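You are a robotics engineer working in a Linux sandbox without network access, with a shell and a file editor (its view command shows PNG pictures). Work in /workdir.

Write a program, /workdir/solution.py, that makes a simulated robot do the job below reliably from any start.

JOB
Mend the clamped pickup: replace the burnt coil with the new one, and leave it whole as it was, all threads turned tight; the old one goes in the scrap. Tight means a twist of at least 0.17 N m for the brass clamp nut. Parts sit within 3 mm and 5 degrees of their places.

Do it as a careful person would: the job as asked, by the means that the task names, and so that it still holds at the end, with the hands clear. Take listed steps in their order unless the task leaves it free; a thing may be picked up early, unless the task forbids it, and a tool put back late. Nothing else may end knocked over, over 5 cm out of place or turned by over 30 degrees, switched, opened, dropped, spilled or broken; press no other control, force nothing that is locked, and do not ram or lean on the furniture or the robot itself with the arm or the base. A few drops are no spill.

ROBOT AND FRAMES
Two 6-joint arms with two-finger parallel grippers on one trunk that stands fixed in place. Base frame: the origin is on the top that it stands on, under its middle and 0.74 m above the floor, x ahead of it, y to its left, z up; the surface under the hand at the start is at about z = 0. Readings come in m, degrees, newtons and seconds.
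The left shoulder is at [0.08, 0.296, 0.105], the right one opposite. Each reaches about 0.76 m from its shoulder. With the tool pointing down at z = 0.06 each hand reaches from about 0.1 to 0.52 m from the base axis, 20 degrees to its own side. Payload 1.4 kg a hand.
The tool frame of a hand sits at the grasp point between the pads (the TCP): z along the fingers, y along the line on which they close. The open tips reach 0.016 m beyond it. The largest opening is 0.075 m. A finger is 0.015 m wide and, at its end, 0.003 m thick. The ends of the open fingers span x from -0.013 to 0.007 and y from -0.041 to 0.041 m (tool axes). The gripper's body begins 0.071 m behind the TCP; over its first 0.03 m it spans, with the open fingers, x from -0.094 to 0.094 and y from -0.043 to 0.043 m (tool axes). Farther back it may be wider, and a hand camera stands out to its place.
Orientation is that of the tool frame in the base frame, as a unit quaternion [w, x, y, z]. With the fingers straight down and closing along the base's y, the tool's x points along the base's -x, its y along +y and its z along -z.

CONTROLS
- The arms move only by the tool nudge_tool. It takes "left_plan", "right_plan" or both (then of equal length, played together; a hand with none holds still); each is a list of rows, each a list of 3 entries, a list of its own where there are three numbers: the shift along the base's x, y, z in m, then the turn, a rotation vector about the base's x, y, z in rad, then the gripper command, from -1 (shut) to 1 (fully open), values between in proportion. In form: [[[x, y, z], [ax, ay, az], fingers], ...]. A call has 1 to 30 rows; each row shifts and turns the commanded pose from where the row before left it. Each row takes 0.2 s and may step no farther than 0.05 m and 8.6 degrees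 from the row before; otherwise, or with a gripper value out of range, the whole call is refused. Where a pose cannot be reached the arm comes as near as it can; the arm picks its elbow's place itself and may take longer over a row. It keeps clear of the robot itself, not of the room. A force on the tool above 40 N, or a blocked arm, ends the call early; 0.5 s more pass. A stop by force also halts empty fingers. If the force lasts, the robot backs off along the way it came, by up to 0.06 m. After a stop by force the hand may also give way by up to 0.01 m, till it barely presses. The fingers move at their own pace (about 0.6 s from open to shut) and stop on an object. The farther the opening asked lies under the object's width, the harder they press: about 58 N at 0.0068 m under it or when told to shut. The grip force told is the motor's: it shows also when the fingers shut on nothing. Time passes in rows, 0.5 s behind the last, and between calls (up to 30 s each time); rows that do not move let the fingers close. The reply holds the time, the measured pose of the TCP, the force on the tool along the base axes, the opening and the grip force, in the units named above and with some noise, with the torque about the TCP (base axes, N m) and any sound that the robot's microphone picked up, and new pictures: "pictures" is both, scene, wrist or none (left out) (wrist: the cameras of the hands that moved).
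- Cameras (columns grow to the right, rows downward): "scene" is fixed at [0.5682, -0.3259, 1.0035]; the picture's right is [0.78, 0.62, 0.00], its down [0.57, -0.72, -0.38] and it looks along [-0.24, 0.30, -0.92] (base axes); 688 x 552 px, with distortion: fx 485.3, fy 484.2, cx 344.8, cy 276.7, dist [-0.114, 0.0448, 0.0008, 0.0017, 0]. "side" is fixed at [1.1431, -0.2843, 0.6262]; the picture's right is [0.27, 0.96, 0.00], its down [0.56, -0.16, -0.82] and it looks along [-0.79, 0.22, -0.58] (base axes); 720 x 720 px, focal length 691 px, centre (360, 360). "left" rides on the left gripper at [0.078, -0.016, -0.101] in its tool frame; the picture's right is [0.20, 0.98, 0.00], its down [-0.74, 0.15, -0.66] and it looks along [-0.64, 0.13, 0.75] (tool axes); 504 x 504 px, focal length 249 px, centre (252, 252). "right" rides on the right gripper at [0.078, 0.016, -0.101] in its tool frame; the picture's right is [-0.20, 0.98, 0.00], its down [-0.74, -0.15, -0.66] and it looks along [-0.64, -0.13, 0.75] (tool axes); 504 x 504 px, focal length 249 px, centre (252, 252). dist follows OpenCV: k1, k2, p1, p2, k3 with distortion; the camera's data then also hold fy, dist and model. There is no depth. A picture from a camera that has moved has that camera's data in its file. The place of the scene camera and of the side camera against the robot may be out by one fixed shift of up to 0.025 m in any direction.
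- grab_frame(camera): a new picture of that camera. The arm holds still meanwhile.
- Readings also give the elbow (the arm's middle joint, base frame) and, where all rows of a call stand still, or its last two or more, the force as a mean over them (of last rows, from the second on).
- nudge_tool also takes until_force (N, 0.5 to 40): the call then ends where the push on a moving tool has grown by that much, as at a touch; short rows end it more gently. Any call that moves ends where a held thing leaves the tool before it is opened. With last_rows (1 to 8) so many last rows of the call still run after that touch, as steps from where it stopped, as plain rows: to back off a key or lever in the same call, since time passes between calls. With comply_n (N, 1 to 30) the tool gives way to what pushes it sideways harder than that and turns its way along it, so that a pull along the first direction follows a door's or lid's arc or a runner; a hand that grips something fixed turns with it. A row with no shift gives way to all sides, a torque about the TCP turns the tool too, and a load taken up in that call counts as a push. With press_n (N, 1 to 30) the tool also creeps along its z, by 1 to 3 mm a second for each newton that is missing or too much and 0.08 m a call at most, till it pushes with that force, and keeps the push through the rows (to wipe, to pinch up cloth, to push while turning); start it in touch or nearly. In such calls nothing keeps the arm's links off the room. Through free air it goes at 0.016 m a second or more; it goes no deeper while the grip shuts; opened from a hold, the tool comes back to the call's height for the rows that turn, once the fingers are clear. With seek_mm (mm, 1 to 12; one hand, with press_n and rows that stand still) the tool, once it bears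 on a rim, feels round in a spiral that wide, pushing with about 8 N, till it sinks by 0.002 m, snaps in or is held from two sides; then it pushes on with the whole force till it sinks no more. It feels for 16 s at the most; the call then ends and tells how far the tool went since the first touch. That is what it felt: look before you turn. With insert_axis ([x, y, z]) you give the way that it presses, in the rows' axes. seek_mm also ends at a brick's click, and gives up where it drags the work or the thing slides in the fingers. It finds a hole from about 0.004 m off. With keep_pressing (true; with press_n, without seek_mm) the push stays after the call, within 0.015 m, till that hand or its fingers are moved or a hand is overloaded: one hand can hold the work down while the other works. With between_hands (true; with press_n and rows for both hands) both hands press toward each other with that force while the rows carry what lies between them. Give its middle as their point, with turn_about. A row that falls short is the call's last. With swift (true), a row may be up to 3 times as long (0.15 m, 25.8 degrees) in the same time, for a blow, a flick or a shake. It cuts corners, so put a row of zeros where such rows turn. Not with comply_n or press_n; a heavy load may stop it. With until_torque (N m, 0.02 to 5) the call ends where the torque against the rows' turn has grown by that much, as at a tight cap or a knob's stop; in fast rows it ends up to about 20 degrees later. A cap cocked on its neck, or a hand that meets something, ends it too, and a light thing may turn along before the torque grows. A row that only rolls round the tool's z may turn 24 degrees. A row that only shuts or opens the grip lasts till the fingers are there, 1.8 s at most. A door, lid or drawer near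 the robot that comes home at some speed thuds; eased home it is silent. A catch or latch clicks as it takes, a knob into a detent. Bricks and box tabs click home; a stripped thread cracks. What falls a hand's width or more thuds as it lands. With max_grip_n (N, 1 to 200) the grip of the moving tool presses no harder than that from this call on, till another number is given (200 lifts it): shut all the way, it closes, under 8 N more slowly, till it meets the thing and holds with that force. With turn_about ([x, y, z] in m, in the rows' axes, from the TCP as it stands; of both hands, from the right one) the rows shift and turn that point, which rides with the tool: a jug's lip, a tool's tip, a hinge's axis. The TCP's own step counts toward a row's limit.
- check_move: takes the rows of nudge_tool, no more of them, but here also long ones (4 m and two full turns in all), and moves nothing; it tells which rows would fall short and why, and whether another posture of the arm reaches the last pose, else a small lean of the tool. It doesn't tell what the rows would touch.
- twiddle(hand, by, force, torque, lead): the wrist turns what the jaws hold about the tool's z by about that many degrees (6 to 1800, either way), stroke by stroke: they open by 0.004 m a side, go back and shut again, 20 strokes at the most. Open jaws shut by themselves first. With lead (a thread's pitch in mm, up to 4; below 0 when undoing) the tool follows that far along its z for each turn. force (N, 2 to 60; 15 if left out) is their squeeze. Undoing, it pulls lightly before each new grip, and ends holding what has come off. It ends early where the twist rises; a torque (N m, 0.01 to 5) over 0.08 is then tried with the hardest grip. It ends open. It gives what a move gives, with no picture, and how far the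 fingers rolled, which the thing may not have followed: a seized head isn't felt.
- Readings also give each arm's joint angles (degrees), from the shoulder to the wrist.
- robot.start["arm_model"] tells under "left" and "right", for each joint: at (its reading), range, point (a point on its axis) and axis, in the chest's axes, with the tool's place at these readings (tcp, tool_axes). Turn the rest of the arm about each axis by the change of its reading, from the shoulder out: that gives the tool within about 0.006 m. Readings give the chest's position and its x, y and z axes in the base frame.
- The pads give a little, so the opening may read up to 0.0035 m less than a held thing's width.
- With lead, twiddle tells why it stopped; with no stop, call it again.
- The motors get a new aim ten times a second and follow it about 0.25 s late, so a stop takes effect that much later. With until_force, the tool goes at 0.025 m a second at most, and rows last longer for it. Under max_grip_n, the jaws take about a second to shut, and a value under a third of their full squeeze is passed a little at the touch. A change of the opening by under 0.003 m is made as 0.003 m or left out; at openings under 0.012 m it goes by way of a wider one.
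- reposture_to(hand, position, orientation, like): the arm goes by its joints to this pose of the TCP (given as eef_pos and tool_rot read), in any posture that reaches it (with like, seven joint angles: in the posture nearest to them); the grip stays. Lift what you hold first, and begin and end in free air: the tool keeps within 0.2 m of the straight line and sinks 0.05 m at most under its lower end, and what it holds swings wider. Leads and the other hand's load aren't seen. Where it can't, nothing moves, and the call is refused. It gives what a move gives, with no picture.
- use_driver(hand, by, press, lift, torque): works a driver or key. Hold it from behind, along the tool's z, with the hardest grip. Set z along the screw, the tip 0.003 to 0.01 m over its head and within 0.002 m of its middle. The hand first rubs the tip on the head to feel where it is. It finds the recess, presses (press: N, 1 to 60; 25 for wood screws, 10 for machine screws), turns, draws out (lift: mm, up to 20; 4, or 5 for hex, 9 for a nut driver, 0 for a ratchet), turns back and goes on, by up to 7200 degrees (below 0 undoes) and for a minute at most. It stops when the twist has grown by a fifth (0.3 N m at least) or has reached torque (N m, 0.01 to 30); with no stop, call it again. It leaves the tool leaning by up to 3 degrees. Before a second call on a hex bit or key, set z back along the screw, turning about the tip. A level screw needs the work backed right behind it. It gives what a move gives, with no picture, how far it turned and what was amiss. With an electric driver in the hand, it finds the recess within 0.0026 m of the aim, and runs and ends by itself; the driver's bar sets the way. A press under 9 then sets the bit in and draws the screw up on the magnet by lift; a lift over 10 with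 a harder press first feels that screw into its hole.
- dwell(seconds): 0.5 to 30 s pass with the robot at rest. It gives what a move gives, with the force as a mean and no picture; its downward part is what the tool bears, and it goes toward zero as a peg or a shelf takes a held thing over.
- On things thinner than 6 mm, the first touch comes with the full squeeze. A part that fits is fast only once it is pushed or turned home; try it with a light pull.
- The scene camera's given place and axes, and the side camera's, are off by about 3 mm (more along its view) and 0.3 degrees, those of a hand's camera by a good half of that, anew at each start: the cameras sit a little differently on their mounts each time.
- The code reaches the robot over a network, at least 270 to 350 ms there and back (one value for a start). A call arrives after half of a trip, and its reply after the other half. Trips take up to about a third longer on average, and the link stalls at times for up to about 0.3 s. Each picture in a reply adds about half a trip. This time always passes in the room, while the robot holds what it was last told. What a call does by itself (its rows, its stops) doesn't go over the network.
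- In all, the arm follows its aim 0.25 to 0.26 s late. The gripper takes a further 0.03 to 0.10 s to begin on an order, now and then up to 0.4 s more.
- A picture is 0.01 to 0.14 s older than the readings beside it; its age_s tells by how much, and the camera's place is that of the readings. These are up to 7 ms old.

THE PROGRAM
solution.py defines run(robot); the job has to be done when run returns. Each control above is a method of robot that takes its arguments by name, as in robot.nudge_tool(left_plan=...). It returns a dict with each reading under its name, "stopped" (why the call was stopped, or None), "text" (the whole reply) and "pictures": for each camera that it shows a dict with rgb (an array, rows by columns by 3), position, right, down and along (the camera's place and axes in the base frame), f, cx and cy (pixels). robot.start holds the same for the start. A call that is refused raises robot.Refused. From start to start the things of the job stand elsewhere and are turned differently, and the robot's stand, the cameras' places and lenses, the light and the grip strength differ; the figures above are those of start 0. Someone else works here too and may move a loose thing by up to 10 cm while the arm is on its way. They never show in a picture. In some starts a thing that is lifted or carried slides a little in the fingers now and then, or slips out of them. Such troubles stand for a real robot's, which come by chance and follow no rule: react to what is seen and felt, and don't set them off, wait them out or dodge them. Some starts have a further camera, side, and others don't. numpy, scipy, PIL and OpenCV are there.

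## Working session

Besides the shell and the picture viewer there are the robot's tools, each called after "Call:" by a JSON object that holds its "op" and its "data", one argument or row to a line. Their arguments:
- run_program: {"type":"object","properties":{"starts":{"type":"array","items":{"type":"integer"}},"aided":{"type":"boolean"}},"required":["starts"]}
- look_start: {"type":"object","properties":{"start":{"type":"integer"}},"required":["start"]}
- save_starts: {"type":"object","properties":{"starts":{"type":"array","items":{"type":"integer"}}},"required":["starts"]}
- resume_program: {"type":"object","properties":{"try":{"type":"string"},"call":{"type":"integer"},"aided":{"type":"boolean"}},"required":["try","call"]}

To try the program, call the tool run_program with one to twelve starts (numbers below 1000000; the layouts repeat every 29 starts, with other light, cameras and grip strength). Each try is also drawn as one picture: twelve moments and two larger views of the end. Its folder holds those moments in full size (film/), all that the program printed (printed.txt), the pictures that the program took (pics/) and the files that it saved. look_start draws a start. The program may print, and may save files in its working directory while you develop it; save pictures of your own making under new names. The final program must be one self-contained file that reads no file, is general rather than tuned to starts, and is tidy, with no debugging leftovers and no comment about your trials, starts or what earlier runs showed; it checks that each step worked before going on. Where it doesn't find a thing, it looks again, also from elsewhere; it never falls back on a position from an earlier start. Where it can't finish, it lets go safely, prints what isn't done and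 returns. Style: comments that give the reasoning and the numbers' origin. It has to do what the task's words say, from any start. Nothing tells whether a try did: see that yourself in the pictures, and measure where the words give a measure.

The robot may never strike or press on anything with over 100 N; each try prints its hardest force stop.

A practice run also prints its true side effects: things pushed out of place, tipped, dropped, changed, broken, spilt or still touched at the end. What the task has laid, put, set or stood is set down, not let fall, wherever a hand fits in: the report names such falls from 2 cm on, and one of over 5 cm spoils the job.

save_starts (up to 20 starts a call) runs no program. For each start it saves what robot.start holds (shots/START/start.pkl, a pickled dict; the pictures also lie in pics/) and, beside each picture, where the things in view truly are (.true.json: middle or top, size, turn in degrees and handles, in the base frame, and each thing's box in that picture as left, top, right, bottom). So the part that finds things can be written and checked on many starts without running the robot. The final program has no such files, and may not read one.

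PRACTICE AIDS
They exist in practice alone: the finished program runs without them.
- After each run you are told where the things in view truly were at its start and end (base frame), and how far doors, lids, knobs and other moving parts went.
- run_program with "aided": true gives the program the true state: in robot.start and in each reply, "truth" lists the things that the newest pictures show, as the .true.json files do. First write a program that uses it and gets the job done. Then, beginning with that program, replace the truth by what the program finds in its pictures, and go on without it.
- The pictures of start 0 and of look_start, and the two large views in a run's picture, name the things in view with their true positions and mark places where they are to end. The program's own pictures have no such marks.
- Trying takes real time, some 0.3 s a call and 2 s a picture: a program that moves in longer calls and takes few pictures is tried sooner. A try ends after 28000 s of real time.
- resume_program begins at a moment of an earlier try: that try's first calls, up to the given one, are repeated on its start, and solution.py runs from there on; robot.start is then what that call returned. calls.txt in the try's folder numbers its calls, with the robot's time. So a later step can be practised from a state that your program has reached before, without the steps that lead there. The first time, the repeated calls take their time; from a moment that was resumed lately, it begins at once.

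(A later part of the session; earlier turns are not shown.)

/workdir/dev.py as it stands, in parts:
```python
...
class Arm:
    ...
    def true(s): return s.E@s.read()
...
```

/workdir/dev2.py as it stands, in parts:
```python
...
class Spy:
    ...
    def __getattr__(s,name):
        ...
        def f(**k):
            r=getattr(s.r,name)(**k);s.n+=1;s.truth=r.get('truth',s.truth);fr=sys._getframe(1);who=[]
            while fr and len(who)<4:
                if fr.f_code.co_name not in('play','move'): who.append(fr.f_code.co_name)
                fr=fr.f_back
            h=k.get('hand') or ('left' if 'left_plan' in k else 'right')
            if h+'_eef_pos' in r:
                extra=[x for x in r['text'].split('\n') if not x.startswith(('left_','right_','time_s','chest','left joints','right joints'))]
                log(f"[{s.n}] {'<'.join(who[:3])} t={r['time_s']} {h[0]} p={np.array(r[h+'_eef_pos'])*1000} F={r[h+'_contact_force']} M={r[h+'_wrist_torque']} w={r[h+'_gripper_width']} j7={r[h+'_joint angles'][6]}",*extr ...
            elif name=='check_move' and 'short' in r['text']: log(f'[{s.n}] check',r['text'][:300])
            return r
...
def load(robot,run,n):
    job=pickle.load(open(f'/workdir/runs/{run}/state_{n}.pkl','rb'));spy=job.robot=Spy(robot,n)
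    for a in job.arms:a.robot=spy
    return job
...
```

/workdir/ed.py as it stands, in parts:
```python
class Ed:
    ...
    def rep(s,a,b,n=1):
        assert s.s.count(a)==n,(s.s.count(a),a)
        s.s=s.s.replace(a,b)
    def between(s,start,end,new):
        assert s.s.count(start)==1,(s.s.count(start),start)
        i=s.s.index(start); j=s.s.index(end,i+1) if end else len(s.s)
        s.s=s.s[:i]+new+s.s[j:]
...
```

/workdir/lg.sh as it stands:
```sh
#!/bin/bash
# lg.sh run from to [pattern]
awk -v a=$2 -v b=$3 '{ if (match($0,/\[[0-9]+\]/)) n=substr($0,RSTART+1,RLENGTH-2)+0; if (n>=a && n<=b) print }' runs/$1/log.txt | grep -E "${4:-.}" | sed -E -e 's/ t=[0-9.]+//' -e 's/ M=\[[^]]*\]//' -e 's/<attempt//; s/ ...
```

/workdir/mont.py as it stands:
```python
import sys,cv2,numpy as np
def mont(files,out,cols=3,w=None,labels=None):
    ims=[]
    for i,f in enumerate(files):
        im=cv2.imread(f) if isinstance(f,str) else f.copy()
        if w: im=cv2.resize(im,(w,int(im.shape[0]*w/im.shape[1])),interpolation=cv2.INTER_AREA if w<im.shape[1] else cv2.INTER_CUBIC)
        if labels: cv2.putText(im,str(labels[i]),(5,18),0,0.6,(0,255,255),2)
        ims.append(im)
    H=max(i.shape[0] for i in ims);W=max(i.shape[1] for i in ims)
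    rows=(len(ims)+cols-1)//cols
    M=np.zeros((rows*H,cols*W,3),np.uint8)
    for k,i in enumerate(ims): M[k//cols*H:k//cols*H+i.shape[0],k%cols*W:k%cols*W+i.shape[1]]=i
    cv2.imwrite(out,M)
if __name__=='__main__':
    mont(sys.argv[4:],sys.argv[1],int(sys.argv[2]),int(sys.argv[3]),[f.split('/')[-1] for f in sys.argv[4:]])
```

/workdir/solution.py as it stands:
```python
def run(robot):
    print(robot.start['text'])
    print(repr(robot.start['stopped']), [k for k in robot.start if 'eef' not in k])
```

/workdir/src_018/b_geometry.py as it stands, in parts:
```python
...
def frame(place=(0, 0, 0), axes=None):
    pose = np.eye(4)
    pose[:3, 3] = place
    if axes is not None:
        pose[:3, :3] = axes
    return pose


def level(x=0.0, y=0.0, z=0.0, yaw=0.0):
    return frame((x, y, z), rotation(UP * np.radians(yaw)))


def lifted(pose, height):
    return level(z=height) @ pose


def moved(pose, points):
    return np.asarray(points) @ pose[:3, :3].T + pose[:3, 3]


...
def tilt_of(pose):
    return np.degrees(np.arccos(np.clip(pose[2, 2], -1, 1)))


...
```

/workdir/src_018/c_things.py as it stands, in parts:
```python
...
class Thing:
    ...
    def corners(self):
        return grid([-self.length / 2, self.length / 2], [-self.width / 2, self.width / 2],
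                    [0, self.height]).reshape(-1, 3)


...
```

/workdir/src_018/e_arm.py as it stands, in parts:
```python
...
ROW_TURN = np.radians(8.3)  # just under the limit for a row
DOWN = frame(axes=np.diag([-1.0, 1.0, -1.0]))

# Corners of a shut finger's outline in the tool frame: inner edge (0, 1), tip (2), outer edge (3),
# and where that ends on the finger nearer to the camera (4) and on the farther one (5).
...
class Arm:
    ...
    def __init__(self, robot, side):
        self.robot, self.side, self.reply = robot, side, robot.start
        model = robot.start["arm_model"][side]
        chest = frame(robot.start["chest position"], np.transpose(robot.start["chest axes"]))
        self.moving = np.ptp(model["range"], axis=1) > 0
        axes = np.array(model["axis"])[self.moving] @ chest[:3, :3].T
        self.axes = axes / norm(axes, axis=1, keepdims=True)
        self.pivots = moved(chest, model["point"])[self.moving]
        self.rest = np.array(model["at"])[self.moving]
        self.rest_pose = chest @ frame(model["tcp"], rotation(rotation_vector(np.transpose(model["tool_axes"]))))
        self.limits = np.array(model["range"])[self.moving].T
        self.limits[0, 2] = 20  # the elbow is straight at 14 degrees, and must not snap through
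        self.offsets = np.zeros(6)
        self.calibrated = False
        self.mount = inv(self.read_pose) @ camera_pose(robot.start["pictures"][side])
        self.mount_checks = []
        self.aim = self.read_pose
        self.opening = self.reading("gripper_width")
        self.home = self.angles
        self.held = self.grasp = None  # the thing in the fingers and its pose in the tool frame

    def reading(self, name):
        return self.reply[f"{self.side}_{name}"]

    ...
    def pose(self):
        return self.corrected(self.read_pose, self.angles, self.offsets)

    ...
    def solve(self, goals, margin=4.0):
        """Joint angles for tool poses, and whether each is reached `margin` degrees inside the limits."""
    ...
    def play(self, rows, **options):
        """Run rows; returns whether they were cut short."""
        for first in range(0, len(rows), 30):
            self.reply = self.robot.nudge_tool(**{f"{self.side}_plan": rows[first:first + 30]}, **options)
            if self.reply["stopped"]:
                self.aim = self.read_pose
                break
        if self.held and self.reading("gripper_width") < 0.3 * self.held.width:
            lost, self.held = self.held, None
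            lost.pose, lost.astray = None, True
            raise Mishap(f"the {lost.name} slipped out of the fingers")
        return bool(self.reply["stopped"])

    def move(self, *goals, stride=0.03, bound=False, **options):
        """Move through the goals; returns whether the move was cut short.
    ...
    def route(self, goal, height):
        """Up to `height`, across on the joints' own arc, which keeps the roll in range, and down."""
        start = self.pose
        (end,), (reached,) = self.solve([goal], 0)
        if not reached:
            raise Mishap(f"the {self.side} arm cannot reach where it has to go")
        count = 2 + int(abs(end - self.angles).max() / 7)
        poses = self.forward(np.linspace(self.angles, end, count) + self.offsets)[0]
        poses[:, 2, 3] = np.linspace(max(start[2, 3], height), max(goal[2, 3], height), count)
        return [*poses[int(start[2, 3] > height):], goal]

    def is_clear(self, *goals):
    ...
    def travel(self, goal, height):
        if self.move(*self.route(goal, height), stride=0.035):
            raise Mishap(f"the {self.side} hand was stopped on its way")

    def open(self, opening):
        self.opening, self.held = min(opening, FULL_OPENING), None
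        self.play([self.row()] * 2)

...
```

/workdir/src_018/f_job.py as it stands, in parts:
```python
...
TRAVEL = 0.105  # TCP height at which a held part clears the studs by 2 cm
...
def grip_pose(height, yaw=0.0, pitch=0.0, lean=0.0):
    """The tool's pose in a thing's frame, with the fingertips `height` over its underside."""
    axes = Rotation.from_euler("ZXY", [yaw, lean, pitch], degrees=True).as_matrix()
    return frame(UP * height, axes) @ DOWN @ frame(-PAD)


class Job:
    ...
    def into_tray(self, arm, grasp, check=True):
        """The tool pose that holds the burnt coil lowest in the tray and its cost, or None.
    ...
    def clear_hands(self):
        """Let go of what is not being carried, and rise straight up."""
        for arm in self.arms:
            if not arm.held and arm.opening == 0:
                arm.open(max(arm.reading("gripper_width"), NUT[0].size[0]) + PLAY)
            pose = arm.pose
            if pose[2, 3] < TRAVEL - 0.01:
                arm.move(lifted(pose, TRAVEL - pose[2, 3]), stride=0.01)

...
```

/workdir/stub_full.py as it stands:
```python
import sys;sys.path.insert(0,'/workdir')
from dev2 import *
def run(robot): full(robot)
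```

```bash
cd /workdir; grep -h "out of reach" runs/01[5-8]*/log.txt | sed -E 's/^\[[0-9]+\] ([a-z_<]+) .*(left|right) hand out of reach, approached as far as the arm can:/\1/' | cut -c1-150 | sort | uniq -c | sort -rn | head -20; P=runs/019_start58/pics; ls $P | grep png | sort -n | awk -F_ '$1>470 && $1<680' | tr '\n' ' '; awk '$2>700 && $2<900' runs/019_start58/calls.txt | awk '{printf "%s:%s%s ",$1,$2,substr($4,1,1)}'
```

```text
      1 travel<scrap<attempt row 22 (row 22: the arm can't take that pose from this posture; short by 0.02 m and 2.0 degrees)
      1 travel<park<fetch row 2 (row 2: the arm would meet the other arm; short by 0.029 m and 0.0 degrees)
      1       MISHAP the burnt coil is out of reach
472_left.png 476_right.png 477_scene.png 480_right.png 482_right.png 487_right.png 488_scene.png 491_right.png 495_right.png 498_right.png 500_right.png 504_right.png 507_right.png 511_right.png 516_right.png 522_right.png 524_right.png 527_right.png 530_right.png 532_right.png 538_right.png 541_right.png 543_right.png 545_right.png 551_right.png 553_right.png 556_right.png 560_right.png 562_right.png 566_right.png 567_scene.png 570_right.png 574_right.png 577_right.png 579_right.png 584_right.png 587_right.png 592_right.png 597_right.png 602_right.png 608_right.png 612_right.png 617_right.png 619_right.png 622_right.png 625_right.png 627_right.png 631_right.png 634_right.png 639_right.png 641_right.png 644_right.png 648_right.png 650_right.png 658_right.png 664_right.png 672_right.png 678_right.png 347:701.9n 348:704.4n 349:706.3n 350:706.6g 351:707.4g 352:708.9c 353:712.1n 354:712.4g 355:715.5n 356:717.0n 357:718.3n 358:719.8n 359:721.5n 360:721.8g 361:722.5c 362:725.6n 363:725.9g 364:728.0n 365:728.3g 366:730.2n 367:732.7n 368:734.6n 369:735.0g 370:735.7g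 371:737.0c 372:739.0n 373:740.7n 374:741.1c 375:743.9n 376:744.2g 377:745.1c 378:749.2n 379:749.7g 380:753.9n 381:754.2g 382:756.1n 383:758.6n 384:760.6n 385:760.9g 386:761.5g 387:763.0c 388:765.4n 389:766.8n 390:767.2c 391:770.8n 392:771.1g 393:774.1c 394:776.1n 395:776.5g 396:780.7n 397:781.0g 398:782.8n 399:784.0n 400:785.2n 401:787.8n 402:789.7n 403:790.1g 404:790.8g 405:792.2c 406:794.9n 407:796.3n 408:798.4n 409:798.8c 410:801.4n 411:801.7g 412:803.7c 413:807.7n 414:808.0g 415:816.5n 416:816.9g 417:818.2g 418:825.8n 419:826.2c 420:829.4n 421:829.8g 422:830.9g 423:832.1g 424:833.6c 425:836.7n 426:837.0g 427:838.1c 428:843.0n 429:843.3g 430:849.7n 431:850.1c 432:854.2n 433:854.5g 434:855.8g 435:857.3c 436:861.0n 437:861.3g 438:863.2n 439:863.5g 440:865.3n 441:866.5n 442:868.9n 443:870.7n 444:871.0g 445:871.6g 446:873.0c 447:876.6n 448:876.9g 449:880.6n 450:882.0n 451:883.6n 452:884.0g 453:884.8c 454:887.9n 455:888.3g 456:890.3n 457:890.6g 458:892.4n 459:894.6n 460:896.5n 461:896.8g 462:897.5c 
```

```bash
cd /workdir; P=runs/019_start58/pics; python3 - <<'E'
import glob,os
from mont import mont
P='runs/019_start58/pics'
fs=sorted(glob.glob(P+'/*.png'),key=lambda f:int(os.path.basename(f).split('_')[0]))
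fs=[f for f in fs if 410<=int(os.path.basename(f).split('_')[0])<=482][:24]
mont(fs,'v/a.png',6,260,[os.path.basename(f)[:-4] for f in fs])
E
```

```text
(no output)
```

View /workdir/v/a.png

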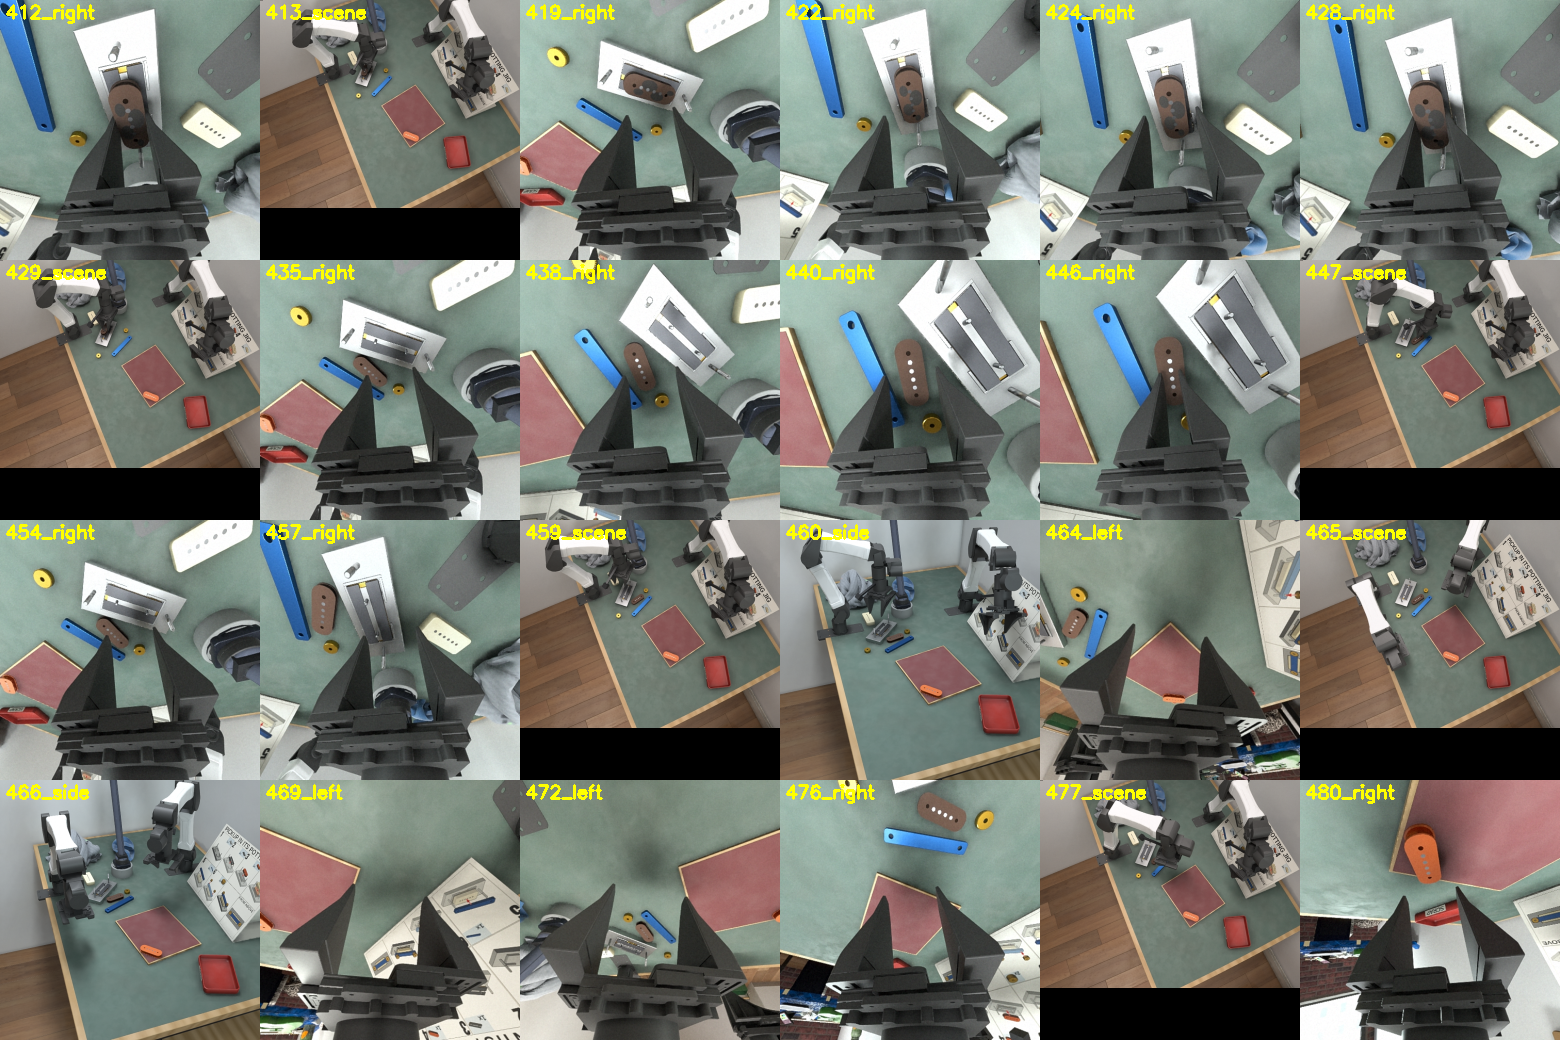

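```bash
cd /workdir; python3 - <<'E'
from ed import Ed
with Ed('src/e_arm.py') as e:
    e.rep('''        self.limits[0, 2] = 20  # the elbow is straight at 14 degrees, and must not snap through
''','''        self.limits[0, 2] = LEAST_BEND
''')
    e.rep('''DOWN = frame(axes=np.diag([-1.0, 1.0, -1.0]))
''','''DOWN = frame(axes=np.diag([-1.0, 1.0, -1.0]))
LEAST_BEND = 29  # the elbow is straight at 14 degrees; near that, its friction reads as a force of 40 N
''')
    e.between('''        for first in range(0, len(rows), 30):''','''        if self.held and self.reading("gripper_width") <''','''        for first in range(0, len(rows), 30):
            self.reply = self.robot.nudge_tool(**{f"{self.side}_plan": rows[first:first + 30]}, **options)
            cut_short = bool(self.reply["stopped"]) or "out of reach" in self.reply["text"]
            if cut_short:
                self.aim = self.read_pose
                break
''')
    e.rep('''        return bool(self.reply["stopped"])
''','''        return cut_short
''')
    e.rep('''        return [*poses[int(start[2, 3] > height):], goal]
''','''        return [*self.drawn_in(poses[int(start[2, 3] > height):]), goal]

    def drawn_in(self, poses):
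        """The poses, moved toward the shoulder where they would stretch the arm."""
        poses = np.array(poses)
        for _ in range(8):
            stretched = self.solve(poses, 0)[0][:, 2] <= LEAST_BEND
            if not stretched.any():
                break
            poses[stretched, :2, 3] += 0.015 * (self.pivots[0, :2] - poses[stretched, :2, 3])
        return poses
''')
    e.rep('''        if self.move(*self.route(goal, height), stride=0.035):
            raise''','''        self.move(*self.route(goal, height), stride=0.035)
        if self.reply["stopped"] or norm((goal - self.pose)[:3, 3]) > 0.025:  # it may trail by a centimetre
            raise''')
with Ed('src/f_job.py') as e:
    e.rep('''arm.move(lifted(pose, TRAVEL - pose[2, 3]), stride=0.01)''','''arm.move(*arm.drawn_in([lifted(pose, TRAVEL - pose[2, 3])]), stride=0.01)''')
E
cat ed.py | head -20; cat > t8.py <<'E'
from dev2 import *
import json
class R:
    Refused=Exception
for s in range(29):
    r=R();r.start=pickle.load(open(f'shots/{s}/start.pkl','rb'));job=Job(r)
    T={}
    for f in glob.glob(f'shots/{s}/pics/*.true.json'):
        d=json.load(open(f));d=d if isinstance(d,list) else d.get('things',d)
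        for t in d: T[t['name']]=t
    t=T['scrap tray'];job.tray.pose=level(*t['centre'][:2],0,t['yaw'])
    out=[]
    for arm in job.arms:
        p=job.into_tray(arm,inv(grip_pose(0.002)),check=False)
        if p:
            a=arm.solve([p[0],lifted(p[0],0.06)])[0];c=p[0]@inv(grip_pose(0.002))
            out.append(f"{arm.side[0]} cost {p[1]:.1f} slant {180-tilt_of(p[0]):.0f} elbow {a[:,2]} coil z {moved(c,job.burnt.corners())[:,2].min()*1000:.0f}/{(c[2,3])*1000:.0f} off {moved(inv(job.tray.pose),c[:3,3])[:2]*1000}")
    if t['centre'][0]>0.5 or not out: print(s,t['centre'][:2],out)
E
python3 t8.py
```

```text
class Ed:
    def __init__(s,p): s.p=p; s.s=open(p).read()
    def rep(s,a,b,n=1):
        assert s.s.count(a)==n,(s.s.count(a),a)
        s.s=s.s.replace(a,b)
    def between(s,start,end,new):
        assert s.s.count(start)==1,(s.s.count(start),start)
        i=s.s.index(start); j=s.s.index(end,i+1) if end else len(s.s)
        s.s=s.s[:i]+new+s.s[j:]
    def __enter__(s): return s
    def __exit__(s,t,v,tb):
        if t is None: open(s.p,'w').write(s.s)
0 [0.713, 0.106] ['l cost 3.4 slant 50 elbow [48.4 35.4] coil z 16/27 off [20.  0.]', 'r cost 6.8 slant 70 elbow [44.1 36. ] coil z 41/56 off [-20.   0.]']
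1 [0.788, 0.058] ['l cost 6.8 slant 70 elbow [48.6 41.7] coil z 41/56 off [-20.  -0.]']Traceback (most recent call last):
  File "/workdir/t8.py", line 11, in <module>
    t=T['scrap tray'];job.tray.pose=level(*t['centre'][:2],0,t['yaw'])
      ~^^^^^^^^^^^^^^
KeyError: 'scrap tray'
```

```bash
cd /workdir; sed -i "s/j7={r\[h+'_joint angles'\]\[6\]}/j7={r[h+'_joint angles'][6]} el={r[h+'_joint angles'][3]}/" dev2.py; grep -E "scrap" runs/016_start1/log.txt | tail -12 | cut -c1-190;  grep -E "scrap" runs/017_start8/log.txt | tail -12| cut -c1-190; sed -i "s/    t=T\['scrap tray'\]/    if 'scrap tray' not in T: continue\n    t=T['scrap tray']/; s/for arm in job.arms:/for arm,lb in [(job.arms[0],20),(job.arms[0],25),(job.arms[0],29)]:\n        arm.limits[0,2]=lb/" t8.py; sed -i "s/print(s,t\['centre'\]\[:2\],out)/print(s,t['centre'][:2],t['yaw'],*out,sep='\\\\n   ')/; s/ or not out//" t8.py; python3 t8.py | tr -s ' ' | paste - - - - - - | sed 's/\t */ | /g'
```

```text
[839] travel<scrap<attempt t=1698.8 l p=[588.6   5.2 119.6] F=[0.2, -0.1, -1.7] M=[-0.02, 0.05, 0.01] w=0.0293 j7=-69.4
   [840] see scrap tray 0.98 at [805.7  66.   -2.6] yaw 19.1 tilt 0.2
[843] travel<scrap<attempt t=1703.9 l p=[769.8  64.5  99.1] F=[0.6, -1.1, 0.5] M=[0.05, 0.05, 0.02] w=0.0293 j7=-101.3
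   [844] see scrap tray 0.92 at [804.6  62.8  -2.7] yaw 19.1 tilt 0.8
[845] settle<scrap<attempt t=1706.0 l p=[767.   54.9  80.2] F=[-7.7, 3.6, 0.5] M=[-0.04, 0.02, -0.02] w=0.0293 j7=-102.0
[846] settle<scrap<attempt t=1707.3 l p=[768.1  58.3  79.6] F=[-2.3, 1.1, -0.9] M=[-0.01, -0.04, -0.01] w=0.0293 j7=-102.0
[847] touch_down<scrap<attempt t=1708.8 l p=[767.1  58.5  70.5] F=[0.0, -0.1, 0.2] M=[-0.01, 0.03, -0.01] w=0.0293 j7=-102.0 stopped in row 4 (left hand): the force on the tool changed by as
[848] touch_down<scrap<attempt t=1711.3 l p=[768.4  57.8  55. ] F=[-0.3, -0.2, 1.8] M=[0.01, -0.01, 0.01] w=0.0293 j7=-102.2
[849] open<let_go<scrap t=1712.7 l p=[768.4  57.6  53.6] F=[-3.6, 0.9, 0.4] M=[0.02, 0.07, 0.03] w=0.0522 j7=-102.3
[850] let_go<scrap<attempt t=1714.5 l p=[738.1  66.4 101.2] F=[4.6, -1.8, 0.0] M=[-0.01, 0.01, -0.05] w=0.0522 j7=-102.2
   [851] see scrap tray 0.77 at [801.3  63.2  -0.7] yaw 19.0 tilt 0.7
=== state 851 11 scrapping the burnt coil
[779] travel<scrap<attempt t=1647.6 l p=[708.2  88.  114.5] F=[-3.3, 0.8, -1.5] M=[-0.01, -0.02, 0.01] w=0.0293 j7=73.3
   [780] see scrap tray 0.91 at [739.1  97.    5.5] yaw 25.4 tilt 6.7
[782] travel<scrap<attempt t=1651.4 l p=[712.6  88.5  85.7] F=[7.6, -2.2, -0.7] M=[0.05, 0.02, 0.02] w=0.0293 j7=77.7
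   [783] see scrap tray 0.92 at [732.2 104.6   3.8] yaw 26.5 tilt 6.5
[784] settle<scrap<attempt t=1654.1 l p=[708.9  91.5  77.8] F=[-6.0, 1.9, -1.4] M=[0.0, -0.02, -0.01] w=0.0293 j7=77.9
[785] settle<scrap<attempt t=1655.4 l p=[708.4  93.9  72.3] F=[-5.7, 0.5, -1.7] M=[0.0, -0.04, 0.0] w=0.0293 j7=77.9
[786] touch_down<scrap<attempt t=1656.9 l p=[706.8  94.4  64.3] F=[7.5, -2.0, -1.3] M=[-0.06, 0.01, 0.01] w=0.0293 j7=77.8 stopped in row 3 (left hand): the force on the tool changed by as m
[787] touch_down<scrap<attempt t=1659.3 l p=[708.8  94.2  45.1] F=[-1.3, -0.1, -0.5] M=[0.01, 0.03, 0.03] w=0.0293 j7=77.9
[788] open<let_go<scrap t=1660.9 l p=[711.1  92.7  48.7] F=[-1.8, 0.3, -0.6] M=[-0.03, -0.02, 0.02] w=0.0522 j7=78.0
[789] let_go<scrap<attempt t=1663.0 l p=[686.9 103.2 103.8] F=[5.7, -1.1, 1.0] M=[0.0, -0.02, 0.01] w=0.0522 j7=77.9
   [790] see scrap tray 0.92 at [735.4 103.4   8. ] yaw 26.1 tilt 5.7
=== state 790 12 scrapping the burnt coil
0 | [0.713, 0.106] | -20.0 | l cost 3.4 slant 40 elbow [48.8 30.8] coil z 19/29 off [-20. 0.] | l cost 3.4 slant 40 elbow [48.8 30.8] coil z 19/29 off [-20. 0.] | l cost 3.4 slant 50 elbow [48.4 35.4] coil z 16/27 off [20. 0.]
1 | [0.788, 0.058] | 19.0 | l cost 6.8 slant 70 elbow [48.6 41.7] coil z 41/56 off [-20. -0.] | l cost 6.8 slant 70 elbow [48.6 41.7] coil z 41/56 off [-20. -0.] | l cost 6.8 slant 70 elbow [48.6 41.7] coil z 41/56 off [-20. -0.]
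8 | [0.735, 0.104] | 24.0 | l cost 3.8 slant 50 elbow [46.2 29.7] coil z 12/31 off [-10. -0.] | l cost 3.8 slant 50 elbow [46.2 29.7] coil z 12/31 off [-10. -0.] | l cost 4.1 slant 50 elbow [51.7 38.5] coil z 14/33 off [-20. 0.]
15 | [0.782, 0.051] | 4.0 | l cost 6.1 slant 60 elbow [41.4 27.5] coil z 29/50 off [-20. 0.] | l cost 6.1 slant 60 elbow [49. 39.3] coil z 29/50 off [-30. 0.] | l cost 6.1 slant 60 elbow [49. 39.3] coil z 29/50 off [-30. 0.]
17 | [0.78, 0.054] | 0.0 | l cost 6.0 slant 60 elbow [44.5 33. ] coil z 28/49 off [-20. 0.] | l cost 6.0 slant 60 elbow [44.5 33. ] coil z 28/49 off [-20. 0.] | l cost 6.0 slant 60 elbow [44.5 33. ] coil z 28/49 off [-20. 0.]
28 | [0.629, -0.359] | -50.0 |  |  | 
```

```bash
cd /workdir; cp stub_full.py solution.py
```

```text
(no output)
```

Call:
{"op": "run_program", "data": {
  "starts": [59,87,65,69,73,60,62,64]
}}

```text
start 59: the program ran to its end; ended at 1724 s after 872 calls; force stops 0; side effects: none; picture: runs/022_start59/film.png
truly, at the start (base frame, m): potting jig middle [0.194, 0.048, 0.033], turned -51.0 degrees; magnet plate middle [0.194, 0.048, 0.028], turned -51.0 degrees; new coil middle [0.391, -0.051, 0.013], turned 60.0 degrees; cream pickup cover middle [0.194, 0.048, 0.034], turned -51.0 degrees; blue clamp bar middle [0.194, 0.048, 0.048], turned -51.0 degrees; brass clamp nut middle [0.155, 0.096, 0.059], turned -51.0 degrees; brass clamp nut middle [0.234, 0.0, 0.059], turned -51.0 degrees; scrap top [0.788, 0.058, 0.004], turned 19.0 degrees; pickup leaflet middle [0.366, 0.343, 0.133], turned -1.0 degrees; coil board middle [0.53, -0.005, 0.005], turned 0.0 degrees; scrap tray middle [0.788, 0.058, 0.013], turned 19.0 degrees
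truly, at the end (base frame, m): potting jig middle [0.195, 0.05, 0.033], turned -52.0 degrees; magnet plate middle [0.195, 0.049, 0.028], turned -52.0 degrees; new coil middle [0.195, 0.05, 0.031], turned -52.0 degrees; cream pickup cover middle [0.195, 0.05, 0.034], turned -53.0 degrees; blue clamp bar middle [0.193, 0.05, 0.047], turned -52.0 degrees; brass clamp nut middle [0.157, 0.099, 0.058], turned -165.0 degrees; brass clamp nut middle [0.233, 0.001, 0.058], turned -100.0 degrees; burnt coil middle [0.347, 0.116, 0.007], turned -52.0 degrees; scrap top [0.788, 0.058, 0.004], turned 19.0 degrees; pickup leaflet middle [0.366, 0.343, 0.133], turned -1.0 degrees; coil board middle [0.534, -0.009, 0.005], turned 0.0 degrees; scrap tray middle [0.788, 0.058, 0.013], turned 19.0 degrees
Trying again: the scrap tray is out of reach.
Trying again: the scrap tray is out of reach.
Trying again: the scrap tray is out of reach.
Trying again: the scrap tray is out of reach.
Trying again: the scrap tray is out of reach.
FAILED scrapping the burnt coil Mishap('the scrap tray is out of reach')

start 87: the program ran to its end; ended at 1949 s after 1196 calls; force stops 0; side effects: none; picture: runs/022_start87/film.png
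truly, at the start (base frame, m): potting jig middle [0.134, -0.131, 0.033], turned -43.0 degrees; magnet plate middle [0.134, -0.131, 0.028], turned -43.0 degrees; new coil middle [0.553, -0.064, 0.016], turned 44.0 degrees; cream pickup cover middle [0.134, -0.131, 0.034], turned -43.0 degrees; blue clamp bar middle [0.134, -0.131, 0.048], turned -43.0 degrees; brass clamp nut middle [0.089, -0.089, 0.059], turned -43.0 degrees; brass clamp nut middle [0.18, -0.173, 0.059], turned -43.0 degrees; scrap top [0.713, 0.106, 0.004], turned -20.0 degrees; pickup leaflet middle [0.382, 0.345, 0.133], turned -3.0 degrees; coil board middle [0.454, -0.003, 0.005], turned 9.0 degrees; scrap tray middle [0.713, 0.106, 0.013], turned -20.0 degrees
truly, at the end (base frame, m): potting jig middle [0.135, -0.13, 0.033], turned -45.0 degrees; magnet plate middle [0.136, -0.129, 0.028], turned -45.0 degrees; new coil middle [0.136, -0.129, 0.031], turned 135.0 degrees; cream pickup cover middle [0.136, -0.129, 0.034], turned -45.0 degrees; blue clamp bar middle [0.135, -0.131, 0.047], turned -45.0 degrees; brass clamp nut middle [0.091, -0.086, 0.058], turned -179.0 degrees; brass clamp nut middle [0.179, -0.173, 0.058], turned 28.0 degrees; burnt coil middle [0.724, 0.106, 0.011], turned 74.0 degrees; scrap top [0.713, 0.106, 0.004], turned -20.0 degrees; pickup leaflet middle [0.382, 0.345, 0.133], turned -3.0 degrees; coil board middle [0.454, -0.003, 0.005], turned 9.0 degrees; scrap tray middle [0.713, 0.106, 0.013], turned -20.0 degrees
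done

start 65: the program ran to its end; ended at 1945 s after 1053 calls; force stops 0; side effects: none; picture: runs/022_start65/film.png
truly, at the start (base frame, m): potting jig middle [0.199, -0.118, 0.033], turned 41.0 degrees; magnet plate middle [0.199, -0.118, 0.028], turned 41.0 degrees; new coil middle [0.333, -0.003, 0.007], turned 120.0 degrees; cream pickup cover middle [0.199, -0.118, 0.034], turned 41.0 degrees; blue clamp bar middle [0.199, -0.118, 0.048], turned 41.0 degrees; brass clamp nut middle [0.152, -0.158, 0.059], turned 41.0 degrees; brass clamp nut middle [0.246, -0.078, 0.059], turned 41.0 degrees; scrap top [0.8, 0.07, 0.004], turned 3.0 degrees; pickup leaflet middle [0.404, 0.333, 0.133], turned -7.0 degrees; coil board middle [0.54, -0.001, 0.005], turned 8.0 degrees
truly, at the end (base frame, m): potting jig middle [0.199, -0.118, 0.033], turned 40.0 degrees; magnet plate middle [0.198, -0.119, 0.028], turned 41.0 degrees; new coil middle [0.198, -0.119, 0.031], turned -139.0 degrees; cream pickup cover middle [0.198, -0.118, 0.034], turned 41.0 degrees; blue clamp bar middle [0.198, -0.12, 0.047], turned 40.0 degrees; brass clamp nut middle [0.151, -0.159, 0.058], turned -11.0 degrees; brass clamp nut middle [0.246, -0.078, 0.058], turned 119.0 degrees; burnt coil middle [0.344, -0.118, 0.007], turned 63.0 degrees; scrap top [0.8, 0.07, 0.004], turned 3.0 degrees; pickup leaflet middle [0.404, 0.333, 0.133], turned -7.0 degrees; coil board middle [0.54, -0.001, 0.005], turned 8.0 degrees
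Trying again: the nuts are not tight on the bar.
Trying again: the nuts are not tight on the bar.
Trying again: the nuts are not tight on the bar.
Trying again: the nuts are not tight on the bar.
Trying again: the nuts are not tight on the bar.
FAILED tightening the nuts Mishap('the nuts are not tight on the bar')

start 69: the program ran to its end; ended at 1624 s after 793 calls; force stops 0; side effects: none; picture: runs/022_start69/film.png
truly, at the start (base frame, m): potting jig middle [0.205, -0.137, 0.033], turned 36.0 degrees; magnet plate middle [0.205, -0.137, 0.028], turned 36.0 degrees; new coil middle [0.593, -0.012, 0.016], turned 38.0 degrees; cream pickup cover middle [0.205, -0.137, 0.034], turned 36.0 degrees; blue clamp bar middle [0.205, -0.137, 0.048], turned 36.0 degrees; brass clamp nut middle [0.154, -0.174, 0.059], turned 36.0 degrees; brass clamp nut middle [0.255, -0.101, 0.059], turned 36.0 degrees; scrap top [0.78, 0.087, 0.004], turned 13.0 degrees; pickup leaflet middle [0.387, 0.357, 0.133], turned 3.0 degrees; coil board middle [0.542, -0.004, 0.005], turned -4.0 degrees
truly, at the end (base frame, m): potting jig middle [0.205, -0.139, 0.033], turned 37.0 degrees; magnet plate middle [0.205, -0.139, 0.028], turned 37.0 degrees; new coil middle [0.205, -0.14, 0.031], turned 37.0 degrees; cream pickup cover middle [0.206, -0.141, 0.034], turned 37.0 degrees; blue clamp bar middle [0.205, -0.14, 0.047], turned 37.0 degrees; brass clamp nut middle [0.155, -0.176, 0.058], turned 118.0 degrees; brass clamp nut middle [0.254, -0.101, 0.058], turned -169.0 degrees; burnt coil middle [0.78, 0.086, 0.011], turned 79.0 degrees; scrap top [0.781, 0.087, 0.004], turned 13.0 degrees; pickup leaflet middle [0.387, 0.357, 0.133], turned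 3.0 degrees; coil board middle [0.542, -0.004, 0.005], turned -4.0 degrees
done

start 73: the program ran to its end; ended at 1700 s after 854 calls; force stops 0; side effects: none; picture: runs/022_start73/film.png
truly, at the start (base frame, m): potting jig middle [0.304, -0.177, 0.033], turned 48.0 degrees; magnet plate middle [0.304, -0.177, 0.028], turned 48.0 degrees; new coil middle [0.454, 0.004, 0.016], turned 71.0 degrees; cream pickup cover middle [0.304, -0.177, 0.034], turned 48.0 degrees; blue clamp bar middle [0.304, -0.177, 0.048], turned 48.0 degrees; brass clamp nut middle [0.263, -0.223, 0.059], turned 48.0 degrees; brass clamp nut middle [0.346, -0.131, 0.059], turned 48.0 degrees; scrap top [0.782, 0.051, 0.004], turned 4.0 degrees; pickup leaflet middle [0.441, 0.325, 0.133], turned -11.0 degrees; coil board middle [0.53, -0.005, 0.005], turned 0.0 degrees; scrap tray middle [0.782, 0.051, 0.013], turned 4.0 degrees
truly, at the end (base frame, m): potting jig middle [0.304, -0.177, 0.033], turned 47.0 degrees; magnet plate middle [0.304, -0.178, 0.028], turned 47.0 degrees; new coil middle [0.304, -0.178, 0.031], turned 47.0 degrees; cream pickup cover middle [0.305, -0.179, 0.034], turned 47.0 degrees; blue clamp bar middle [0.303, -0.177, 0.047], turned 47.0 degrees; brass clamp nut middle [0.262, -0.223, 0.058], turned 31.0 degrees; brass clamp nut middle [0.346, -0.132, 0.058], turned 19.0 degrees; burnt coil middle [0.759, 0.045, 0.011], turned 65.0 degrees; scrap top [0.782, 0.051, 0.004], turned 4.0 degrees; pickup leaflet middle [0.441, 0.325, 0.133], turned -11.0 degrees; coil board middle [0.53, -0.005, 0.005], turned 0.0 degrees; scrap tray middle [0.782, 0.051, 0.013], turned 4.0 degrees
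done

start 60: the program ran to its end; ended at 1656 s after 800 calls; force stops 0; side effects: none; picture: runs/022_start60/film.png
truly, at the start (base frame, m): potting jig middle [0.302, 0.216, 0.033], turned -119.0 degrees; magnet plate middle [0.302, 0.216, 0.028], turned -119.0 degrees; new coil middle [0.243, 0.061, 0.016], turned 139.0 degrees; cream pickup cover middle [0.302, 0.216, 0.034], turned -119.0 degrees; blue clamp bar middle [0.302, 0.216, 0.048], turned -119.0 degrees; brass clamp nut middle [0.332, 0.27, 0.059], turned -119.0 degrees; brass clamp nut middle [0.272, 0.162, 0.059], turned -119.0 degrees; scrap top [0.369, -0.284, 0.004], turned -115.0 degrees; scrap tray middle [0.369, -0.284, 0.013], turned -115.0 degrees; pickup leaflet middle [0.609, 0.078, 0.133], turned -85.0 degrees; coil board middle [0.294, -0.022, 0.005], turned -89.0 degrees; blue cloth middle [0.366, 0.643, 0.019], its own corners [[0.316, 0.63, 0.001], [0.378, 0.555, 0.001], [0.385, 0.576, 0.063], [0.406, 0.781, 0.001]], 24% lying open
truly, at the end (base frame, m): potting jig middle [0.303, 0.216, 0.033], turned -119.0 degrees; magnet plate middle [0.302, 0.215, 0.028], turned -119.0 degrees; new coil middle [0.302, 0.215, 0.031], turned -119.0 degrees; cream pickup cover middle [0.303, 0.215, 0.034], turned -119.0 degrees; blue clamp bar middle [0.303, 0.216, 0.047], turned -119.0 degrees; brass clamp nut middle [0.333, 0.27, 0.058], turned -123.0 degrees; brass clamp nut middle [0.272, 0.162, 0.058], turned -84.0 degrees; burnt coil middle [0.178, 0.298, 0.007], turned -119.0 degrees; scrap top [0.369, -0.284, 0.004], turned -115.0 degrees; scrap tray middle [0.369, -0.284, 0.013], turned -115.0 degrees; pickup leaflet middle [0.609, 0.078, 0.133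], turned -85.0 degrees; coil board middle [0.294, -0.022, 0.005], turned -89.0 degrees; blue cloth middle [0.366, 0.643, 0.019], its own corners [[0.316, 0.63, 0.001], [0.378, 0.555, 0.001], [0.385, 0.576, 0.063], [0.406, 0.781, 0.001]], 24% lying open
Trying again: the right hand cannot get at the burnt coil.
Trying again: the right hand cannot get at the burnt coil.
Trying again: the right hand cannot get at the burnt coil.
Trying again: the right hand cannot get at the burnt coil.
Trying again: the right hand cannot get at the burnt coil.
FAILED scrapping the burnt coil Mishap('the right hand cannot get at the burnt coil')

start 62: the program ran to its end; ended at 1684 s after 809 calls; force stops 0; side effects: none; picture: runs/022_start62/film.png
truly, at the start (base frame, m): potting jig middle [0.285, 0.254, 0.033], turned -128.0 degrees; magnet plate middle [0.285, 0.254, 0.028], turned -128.0 degrees; new coil middle [0.286, 0.097, 0.007], turned -127.0 degrees; cream pickup cover middle [0.285, 0.254, 0.034], turned -128.0 degrees; blue clamp bar middle [0.285, 0.254, 0.048], turned -128.0 degrees; brass clamp nut middle [0.323, 0.303, 0.059], turned -128.0 degrees; brass clamp nut middle [0.247, 0.205, 0.059], turned -128.0 degrees; scrap top [0.355, -0.381, 0.004], turned -88.0 degrees; scrap tray middle [0.355, -0.381, 0.013], turned -88.0 degrees; coil board middle [0.298, -0.135, 0.005], turned -81.0 degrees; blue cloth middle [0.366, 0.543, 0.019], its own corners [[0.316, 0.53, 0.001], [0.378, 0.455, 0.001], [0.385, 0.476, 0.063], [0.406, 0.681, 0.001]], 24% lying open; pickup leaflet middle [0.604, 0.051, 0.133], turned -83.0 degrees; grey t-shirt middle [0.115, 0.556, 0.041], its own corners (two of the hem, then the upper outer ends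) [[-0.021, 0.6, 0.002], [0.115, 0.574, 0.001], [0.029, 0.479, 0.003], [0.045, 0.635, 0.001]], the middle of its top edge [0.254, 0.547, 0.009], 13% lying open
truly, at the end (base frame, m): potting jig middle [0.285, 0.254, 0.033], turned -128.0 degrees; magnet plate middle [0.286, 0.254, 0.028], turned -128.0 degrees; cream pickup cover middle [0.286, 0.253, 0.034], turned -129.0 degrees; blue clamp bar middle [0.286, 0.253, 0.047], turned -128.0 degrees; brass clamp nut middle [0.323, 0.303, 0.058], turned -173.0 degrees; brass clamp nut middle [0.247, 0.205, 0.058], turned -124.0 degrees; burnt coil middle [0.161, 0.331, 0.007], turned -130.0 degrees; scrap top [0.355, -0.381, 0.004], turned -88.0 degrees; scrap tray middle [0.355, -0.381, 0.013], turned -88.0 degrees; coil board middle [0.298, -0.135, 0.005], turned -81.0 degrees; blue cloth middle [0.366, 0.543, 0.019], its own corners [[0.316, 0.53, 0.001], [0.378, 0.455, 0.001], [0.385, 0.476, 0.063], [0.406, 0.681, 0.001]], 24% lying open; pickup leaflet middle [0.604, 0.051, 0.133], turned -83.0 degrees; grey t-shirt middle [0.115, 0.556, 0.041], its own corners (two of the hem, then the upper outer ends) [[-0.021, 0.6, 0.002], [0.115, 0.574, 0.001], [0.029, 0.479, 0.003], [0.045, 0.635, 0.001]], the middle of its top edge [0.254, 0.547, 0.009], 13% lying open
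Trying again: the left hand met something.
Trying again: the left hand met something.
Trying again: the left hand met something.
Trying again: the left hand met something.
Trying again: the left hand met something.
FAILED scrapping the burnt coil Mishap('the left hand met something')

start 64: the program ran to its end; ended at 1684 s after 833 calls; force stops 0; side effects: none; picture: runs/022_start64/film.png
truly, at the start (base frame, m): potting jig middle [0.232, 0.341, 0.033], turned -63.0 degrees; magnet plate middle [0.232, 0.341, 0.028], turned -63.0 degrees; new coil middle [0.22, 0.071, 0.014], turned 65.0 degrees; cream pickup cover middle [0.232, 0.341, 0.034], turned -63.0 degrees; blue clamp bar middle [0.232, 0.341, 0.048], turned -63.0 degrees; brass clamp nut middle [0.204, 0.396, 0.059], turned -63.0 degrees; brass clamp nut middle [0.26, 0.285, 0.059], turned -63.0 degrees; scrap top [0.344, -0.3, 0.004], turned -84.0 degrees; scrap tray middle [0.344, -0.3, 0.013], turned -84.0 degrees; pickup leaflet middle [0.609, 0.188, 0.133], turned -95.0 degrees; coil board middle [0.301, -0.057, 0.005], turned -84.0 degrees; blue cloth middle [0.366, 0.643, 0.019], its own corners [[0.316, 0.63, 0.001], [0.378, 0.555, 0.001], [0.385, 0.576, 0.063], [0.406, 0.781, 0.001]], 24% lying open
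truly, at the end (base frame, m): potting jig middle [0.235, 0.343, 0.033], turned -66.0 degrees; magnet plate middle [0.235, 0.343, 0.028], turned -66.0 degrees; cream pickup cover middle [0.235, 0.343, 0.034], turned -67.0 degrees; blue clamp bar middle [0.236, 0.343, 0.047], turned -66.0 degrees; brass clamp nut middle [0.21, 0.4, 0.058], turned -74.0 degrees; brass clamp nut middle [0.26, 0.286, 0.058], turned -29.0 degrees; burnt coil middle [0.347, -0.302, 0.011], turned 106.0 degrees; scrap top [0.344, -0.3, 0.004], turned -84.0 degrees; scrap tray middle [0.344, -0.3, 0.013], turned -84.0 degrees; pickup leaflet middle [0.609, 0.188, 0.133], turned -95.0 degrees; coil board middle [0.301, -0.057, 0.005], turned -84.0 degrees; blue cloth middle [0.366, 0.643, 0.019], its own corners [[0.316, 0.63, 0.001], [0.378, 0.555, 0.001], [0.385, 0.576, 0.063], [0.406, 0.781, 0.001]], 24% lying open
done
```

```bash
cd /workdir; for s in 59 60 62; do echo "== $s"; n=$(grep "=== state" runs/022_start$s/log.txt | tail -1 | awk '{print $3}'); W=190 ./lg.sh 022_start$s $n $((n+24)) | grep -v "^  File\|^    " | head -34; done
```

```text
== 59
[865] draw_up<tighten l p=[156.4 103.2 97.9] F=[0.0, 0.8, -2.0] w=0.0462 j7=87.0 el=120.0
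=== state 865 11 tightening the nuts
 MISHAP the scrap tray is out of reach
 MISHAP the scrap tray is out of reach
 MISHAP the scrap tray is out of reach
 MISHAP the scrap tray is out of reach
 MISHAP the scrap tray is out of reach
 MISHAP the scrap tray is out of reach
Traceback (most recent call last):
 File "/workdir/dev2.py", line 67, in full
 if first<=k<=last: job.step=k;job.attempt(step,*parts);tell(job,'jig',*[p.name.split()[-1] for p in parts]);save(job,f'{k} {name}')
 ~~~~~~~~~~~^^^^^^^^^^^^^
 File "/workdir/src/f_job.py", line 776, in attempt
 return step(*parts)
 File "/workdir/src/f_job.py", line 703, in scrap
 raise Mishap("the scrap tray is out of reach")
core.Mishap: the scrap tray is out of reach
[872] travel<send_home<withdraw l p=[388.1 217. 134.5] F=[-3.7, 1.1, -1.2] w=0.0462 j7=12.1 el=72.1
== 60
[786] draw_up<tighten l p=[273.8 153.9 100.3] F=[0.8, 0.6, -1.5] w=0.0465 j7=94.6 el=116.7
=== state 786 11 tightening the nuts
[788] travel<send_home<make_way l p=[397.9 298.3 119.7] F=[1.2, 0.4, 0.4] w=0.0465 j7=0.4 el=76.9
[789] check right hand would fall short: row 2, 3 (row 2: the arm would meet the other arm; short by 0.097 m and 10.0 degrees; no clear posture reaches the last pose from here; it does with 
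[790] check right hand would fall short: row 2, 3 (row 2: the arm would meet the other arm; short by 0.077 m and 8.0 degrees; no clear posture reaches the last pose from here; it does with t
 MISHAP the right hand cannot get at the burnt coil
[791] check right hand would fall short: row 2, 3 (row 2: the arm would meet the other arm; short by 0.097 m and 10.0 degrees; no clear posture reaches the last pose from here; it does with 
[792] check right hand would fall short: row 2, 3 (row 2: the arm would meet the other arm; short by 0.077 m and 8.0 degrees; no clear posture reaches the last pose from here; it does with t
 MISHAP the right hand cannot get at the burnt coil
[793] check right hand would fall short: row 2, 3 (row 2: the arm would meet the other arm; short by 0.097 m and 10.0 degrees; no clear posture reaches the last pose from here; it does with 
[794] check right hand would fall short: row 2, 3 (row 2: the arm would meet the other arm; short by 0.077 m and 8.0 degrees; no clear posture reaches the last pose from here; it does with t
 MISHAP the right hand cannot get at the burnt coil
[795] check right hand would fall short: row 2, 3 (row 2: the arm would meet the other arm; short by 0.097 m and 10.0 degrees; no clear posture reaches the last pose from here; it does with 
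[796] check right hand would fall short: row 2, 3 (row 2: the arm would meet the other arm; short by 0.077 m and 8.0 degrees; no clear posture reaches the last pose from here; it does with t
 MISHAP the right hand cannot get at the burnt coil
[797] check right hand would fall short: row 2, 3 (row 2: the arm would meet the other arm; short by 0.097 m and 10.0 degrees; no clear posture reaches the last pose from here; it does with 
[798] check right hand would fall short: row 2, 3 (row 2: the arm would meet the other arm; short by 0.077 m and 8.0 degrees; no clear posture reaches the last pose from here; it does with t
 MISHAP the right hand cannot get at the burnt coil
[799] check right hand would fall short: row 2, 3 (row 2: the arm would meet the other arm; short by 0.097 m and 10.0 degrees; no clear posture reaches the last pose from here; it does with 
[800] check right hand would fall short: row 2, 3 (row 2: the arm would meet the other arm; short by 0.077 m and 8.0 degrees; no clear posture reaches the last pose from here; it does with t
 MISHAP the right hand cannot get at the burnt coil
Traceback (most recent call last):
 File "/workdir/dev2.py", line 67, in full
 if first<=k<=last: job.step=k;job.attempt(step,*parts);tell(job,'jig',*[p.name.split()[-1] for p in parts]);save(job,f'{k} {name}')
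 ~~~~~~~~~~~^^^^^^^^^^^^^
 File "/workdir/src/f_job.py", line 776, in attempt
 return step(*parts)
 File "/workdir/src/f_job.py", line 705, in scrap
 self.fetch(arm, coil)
 ~~~~~~~~~~^^^^^^^^^^^
 File "/workdir/src/f_job.py", line 386, in fetch
== 62
[748] draw_up<tighten l p=[246.2 198.6 98.7] F=[0.3, -0.6, -0.7] w=0.0463 j7=89.1 el=124.7
=== state 748 11 tightening the nuts
[751] check left hand would fall short: row 3 (row 3: the arm would meet the robot's body; short by 0.008 m and 0.0 degrees; no clear posture reaches the last pose from here; it does with th
[752] check left hand would fall short: row 3 (row 3: the arm would meet the robot's body; short by 0.069 m and 0.0 degrees; no clear posture reaches the last pose from here; it does with th
[754] travel<take<fetch l p=[158.2 338.8 73. ] F=[-0.2, 0.7, 1.2] w=0.0524 j7=15.8 el=135.3
 [755] see burnt coil 1.07 at [146.8 330.9 0.6] yaw 50.4 tilt 0.2
[756] settle<take<fetch l p=[157.5 334.1 38.8] F=[1.6, 1.3, 0.7] w=0.0524 j7=18.7 el=146.1
 [757] see burnt coil 1.07 at [148.2 331.9 0.6] yaw 50.2 tilt 0.2
[758] settle<take<fetch l p=[156.6 333.7 28.4] F=[-2.0, 0.1, -0.8] w=0.0524 j7=19.4 el=148.3 left hand out of reach, approached as far as the arm can: row 2 (row 2: the arm would meet the ro
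 MISHAP the left hand met something
[759] clear_hands<recover l p=[155.9 333.4 105.6] F=[-0.6, -0.2, -1.1] w=0.0524 j7=19.5 el=131.6
[760] check left hand would fall short: row 3 (row 3: the arm would meet the robot's body; short by 0.011 m and 0.0 degrees; no clear posture reaches the last pose from here; it does with th
[761] check left hand would fall short: row 3 (row 3: the arm would meet the robot's body; short by 0.071 m and 0.0 degrees; no clear posture reaches the last pose from here; it does with th
[763] travel<take<fetch l p=[158.4 340.6 70.4] F=[0.5, -0.2, 0.9] w=0.0524 j7=15.3 el=135.4
 [764] see burnt coil 1.07 at [146.7 330.9 0.5] yaw 50.3 tilt 0.1
[765] settle<take<fetch l p=[157.8 332.5 41.3] F=[0.1, 1.6, 1.5] w=0.0524 j7=19.1 el=145.8
[766] settle<take<fetch l p=[155.2 334.9 38. ] F=[0.6, 1.3, 0.7] w=0.0524 j7=19.5 el=146.5
 [767] see burnt coil 1.09 at [148.2 332.1 0.6] yaw 50.4 tilt 0.3
[768] settle<take<fetch l p=[155.9 335.9 29.8] F=[0.7, -1.3, 2.1] w=0.0524 j7=19.4 el=148.0 left hand out of reach, approached as far as the arm can: row 2 (row 2: the arm would meet the rob
 MISHAP the left hand met something
[769] clear_hands<recover l p=[156.1 335.4 103.7] F=[-0.1, -1.1, -0.4] w=0.0524 j7=19.8 el=132.0
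[770] check left hand would fall short: row 3 (row 3: the arm would meet the robot's body; short by 0.009 m and 0.0 degrees; no clear posture reaches the last pose from here; it does with th
[771] check left hand would fall short: row 3 (row 3: the arm would meet the robot's body; short by 0.071 m and 0.0 degrees; no clear posture reaches the last pose from here; it does with th
```

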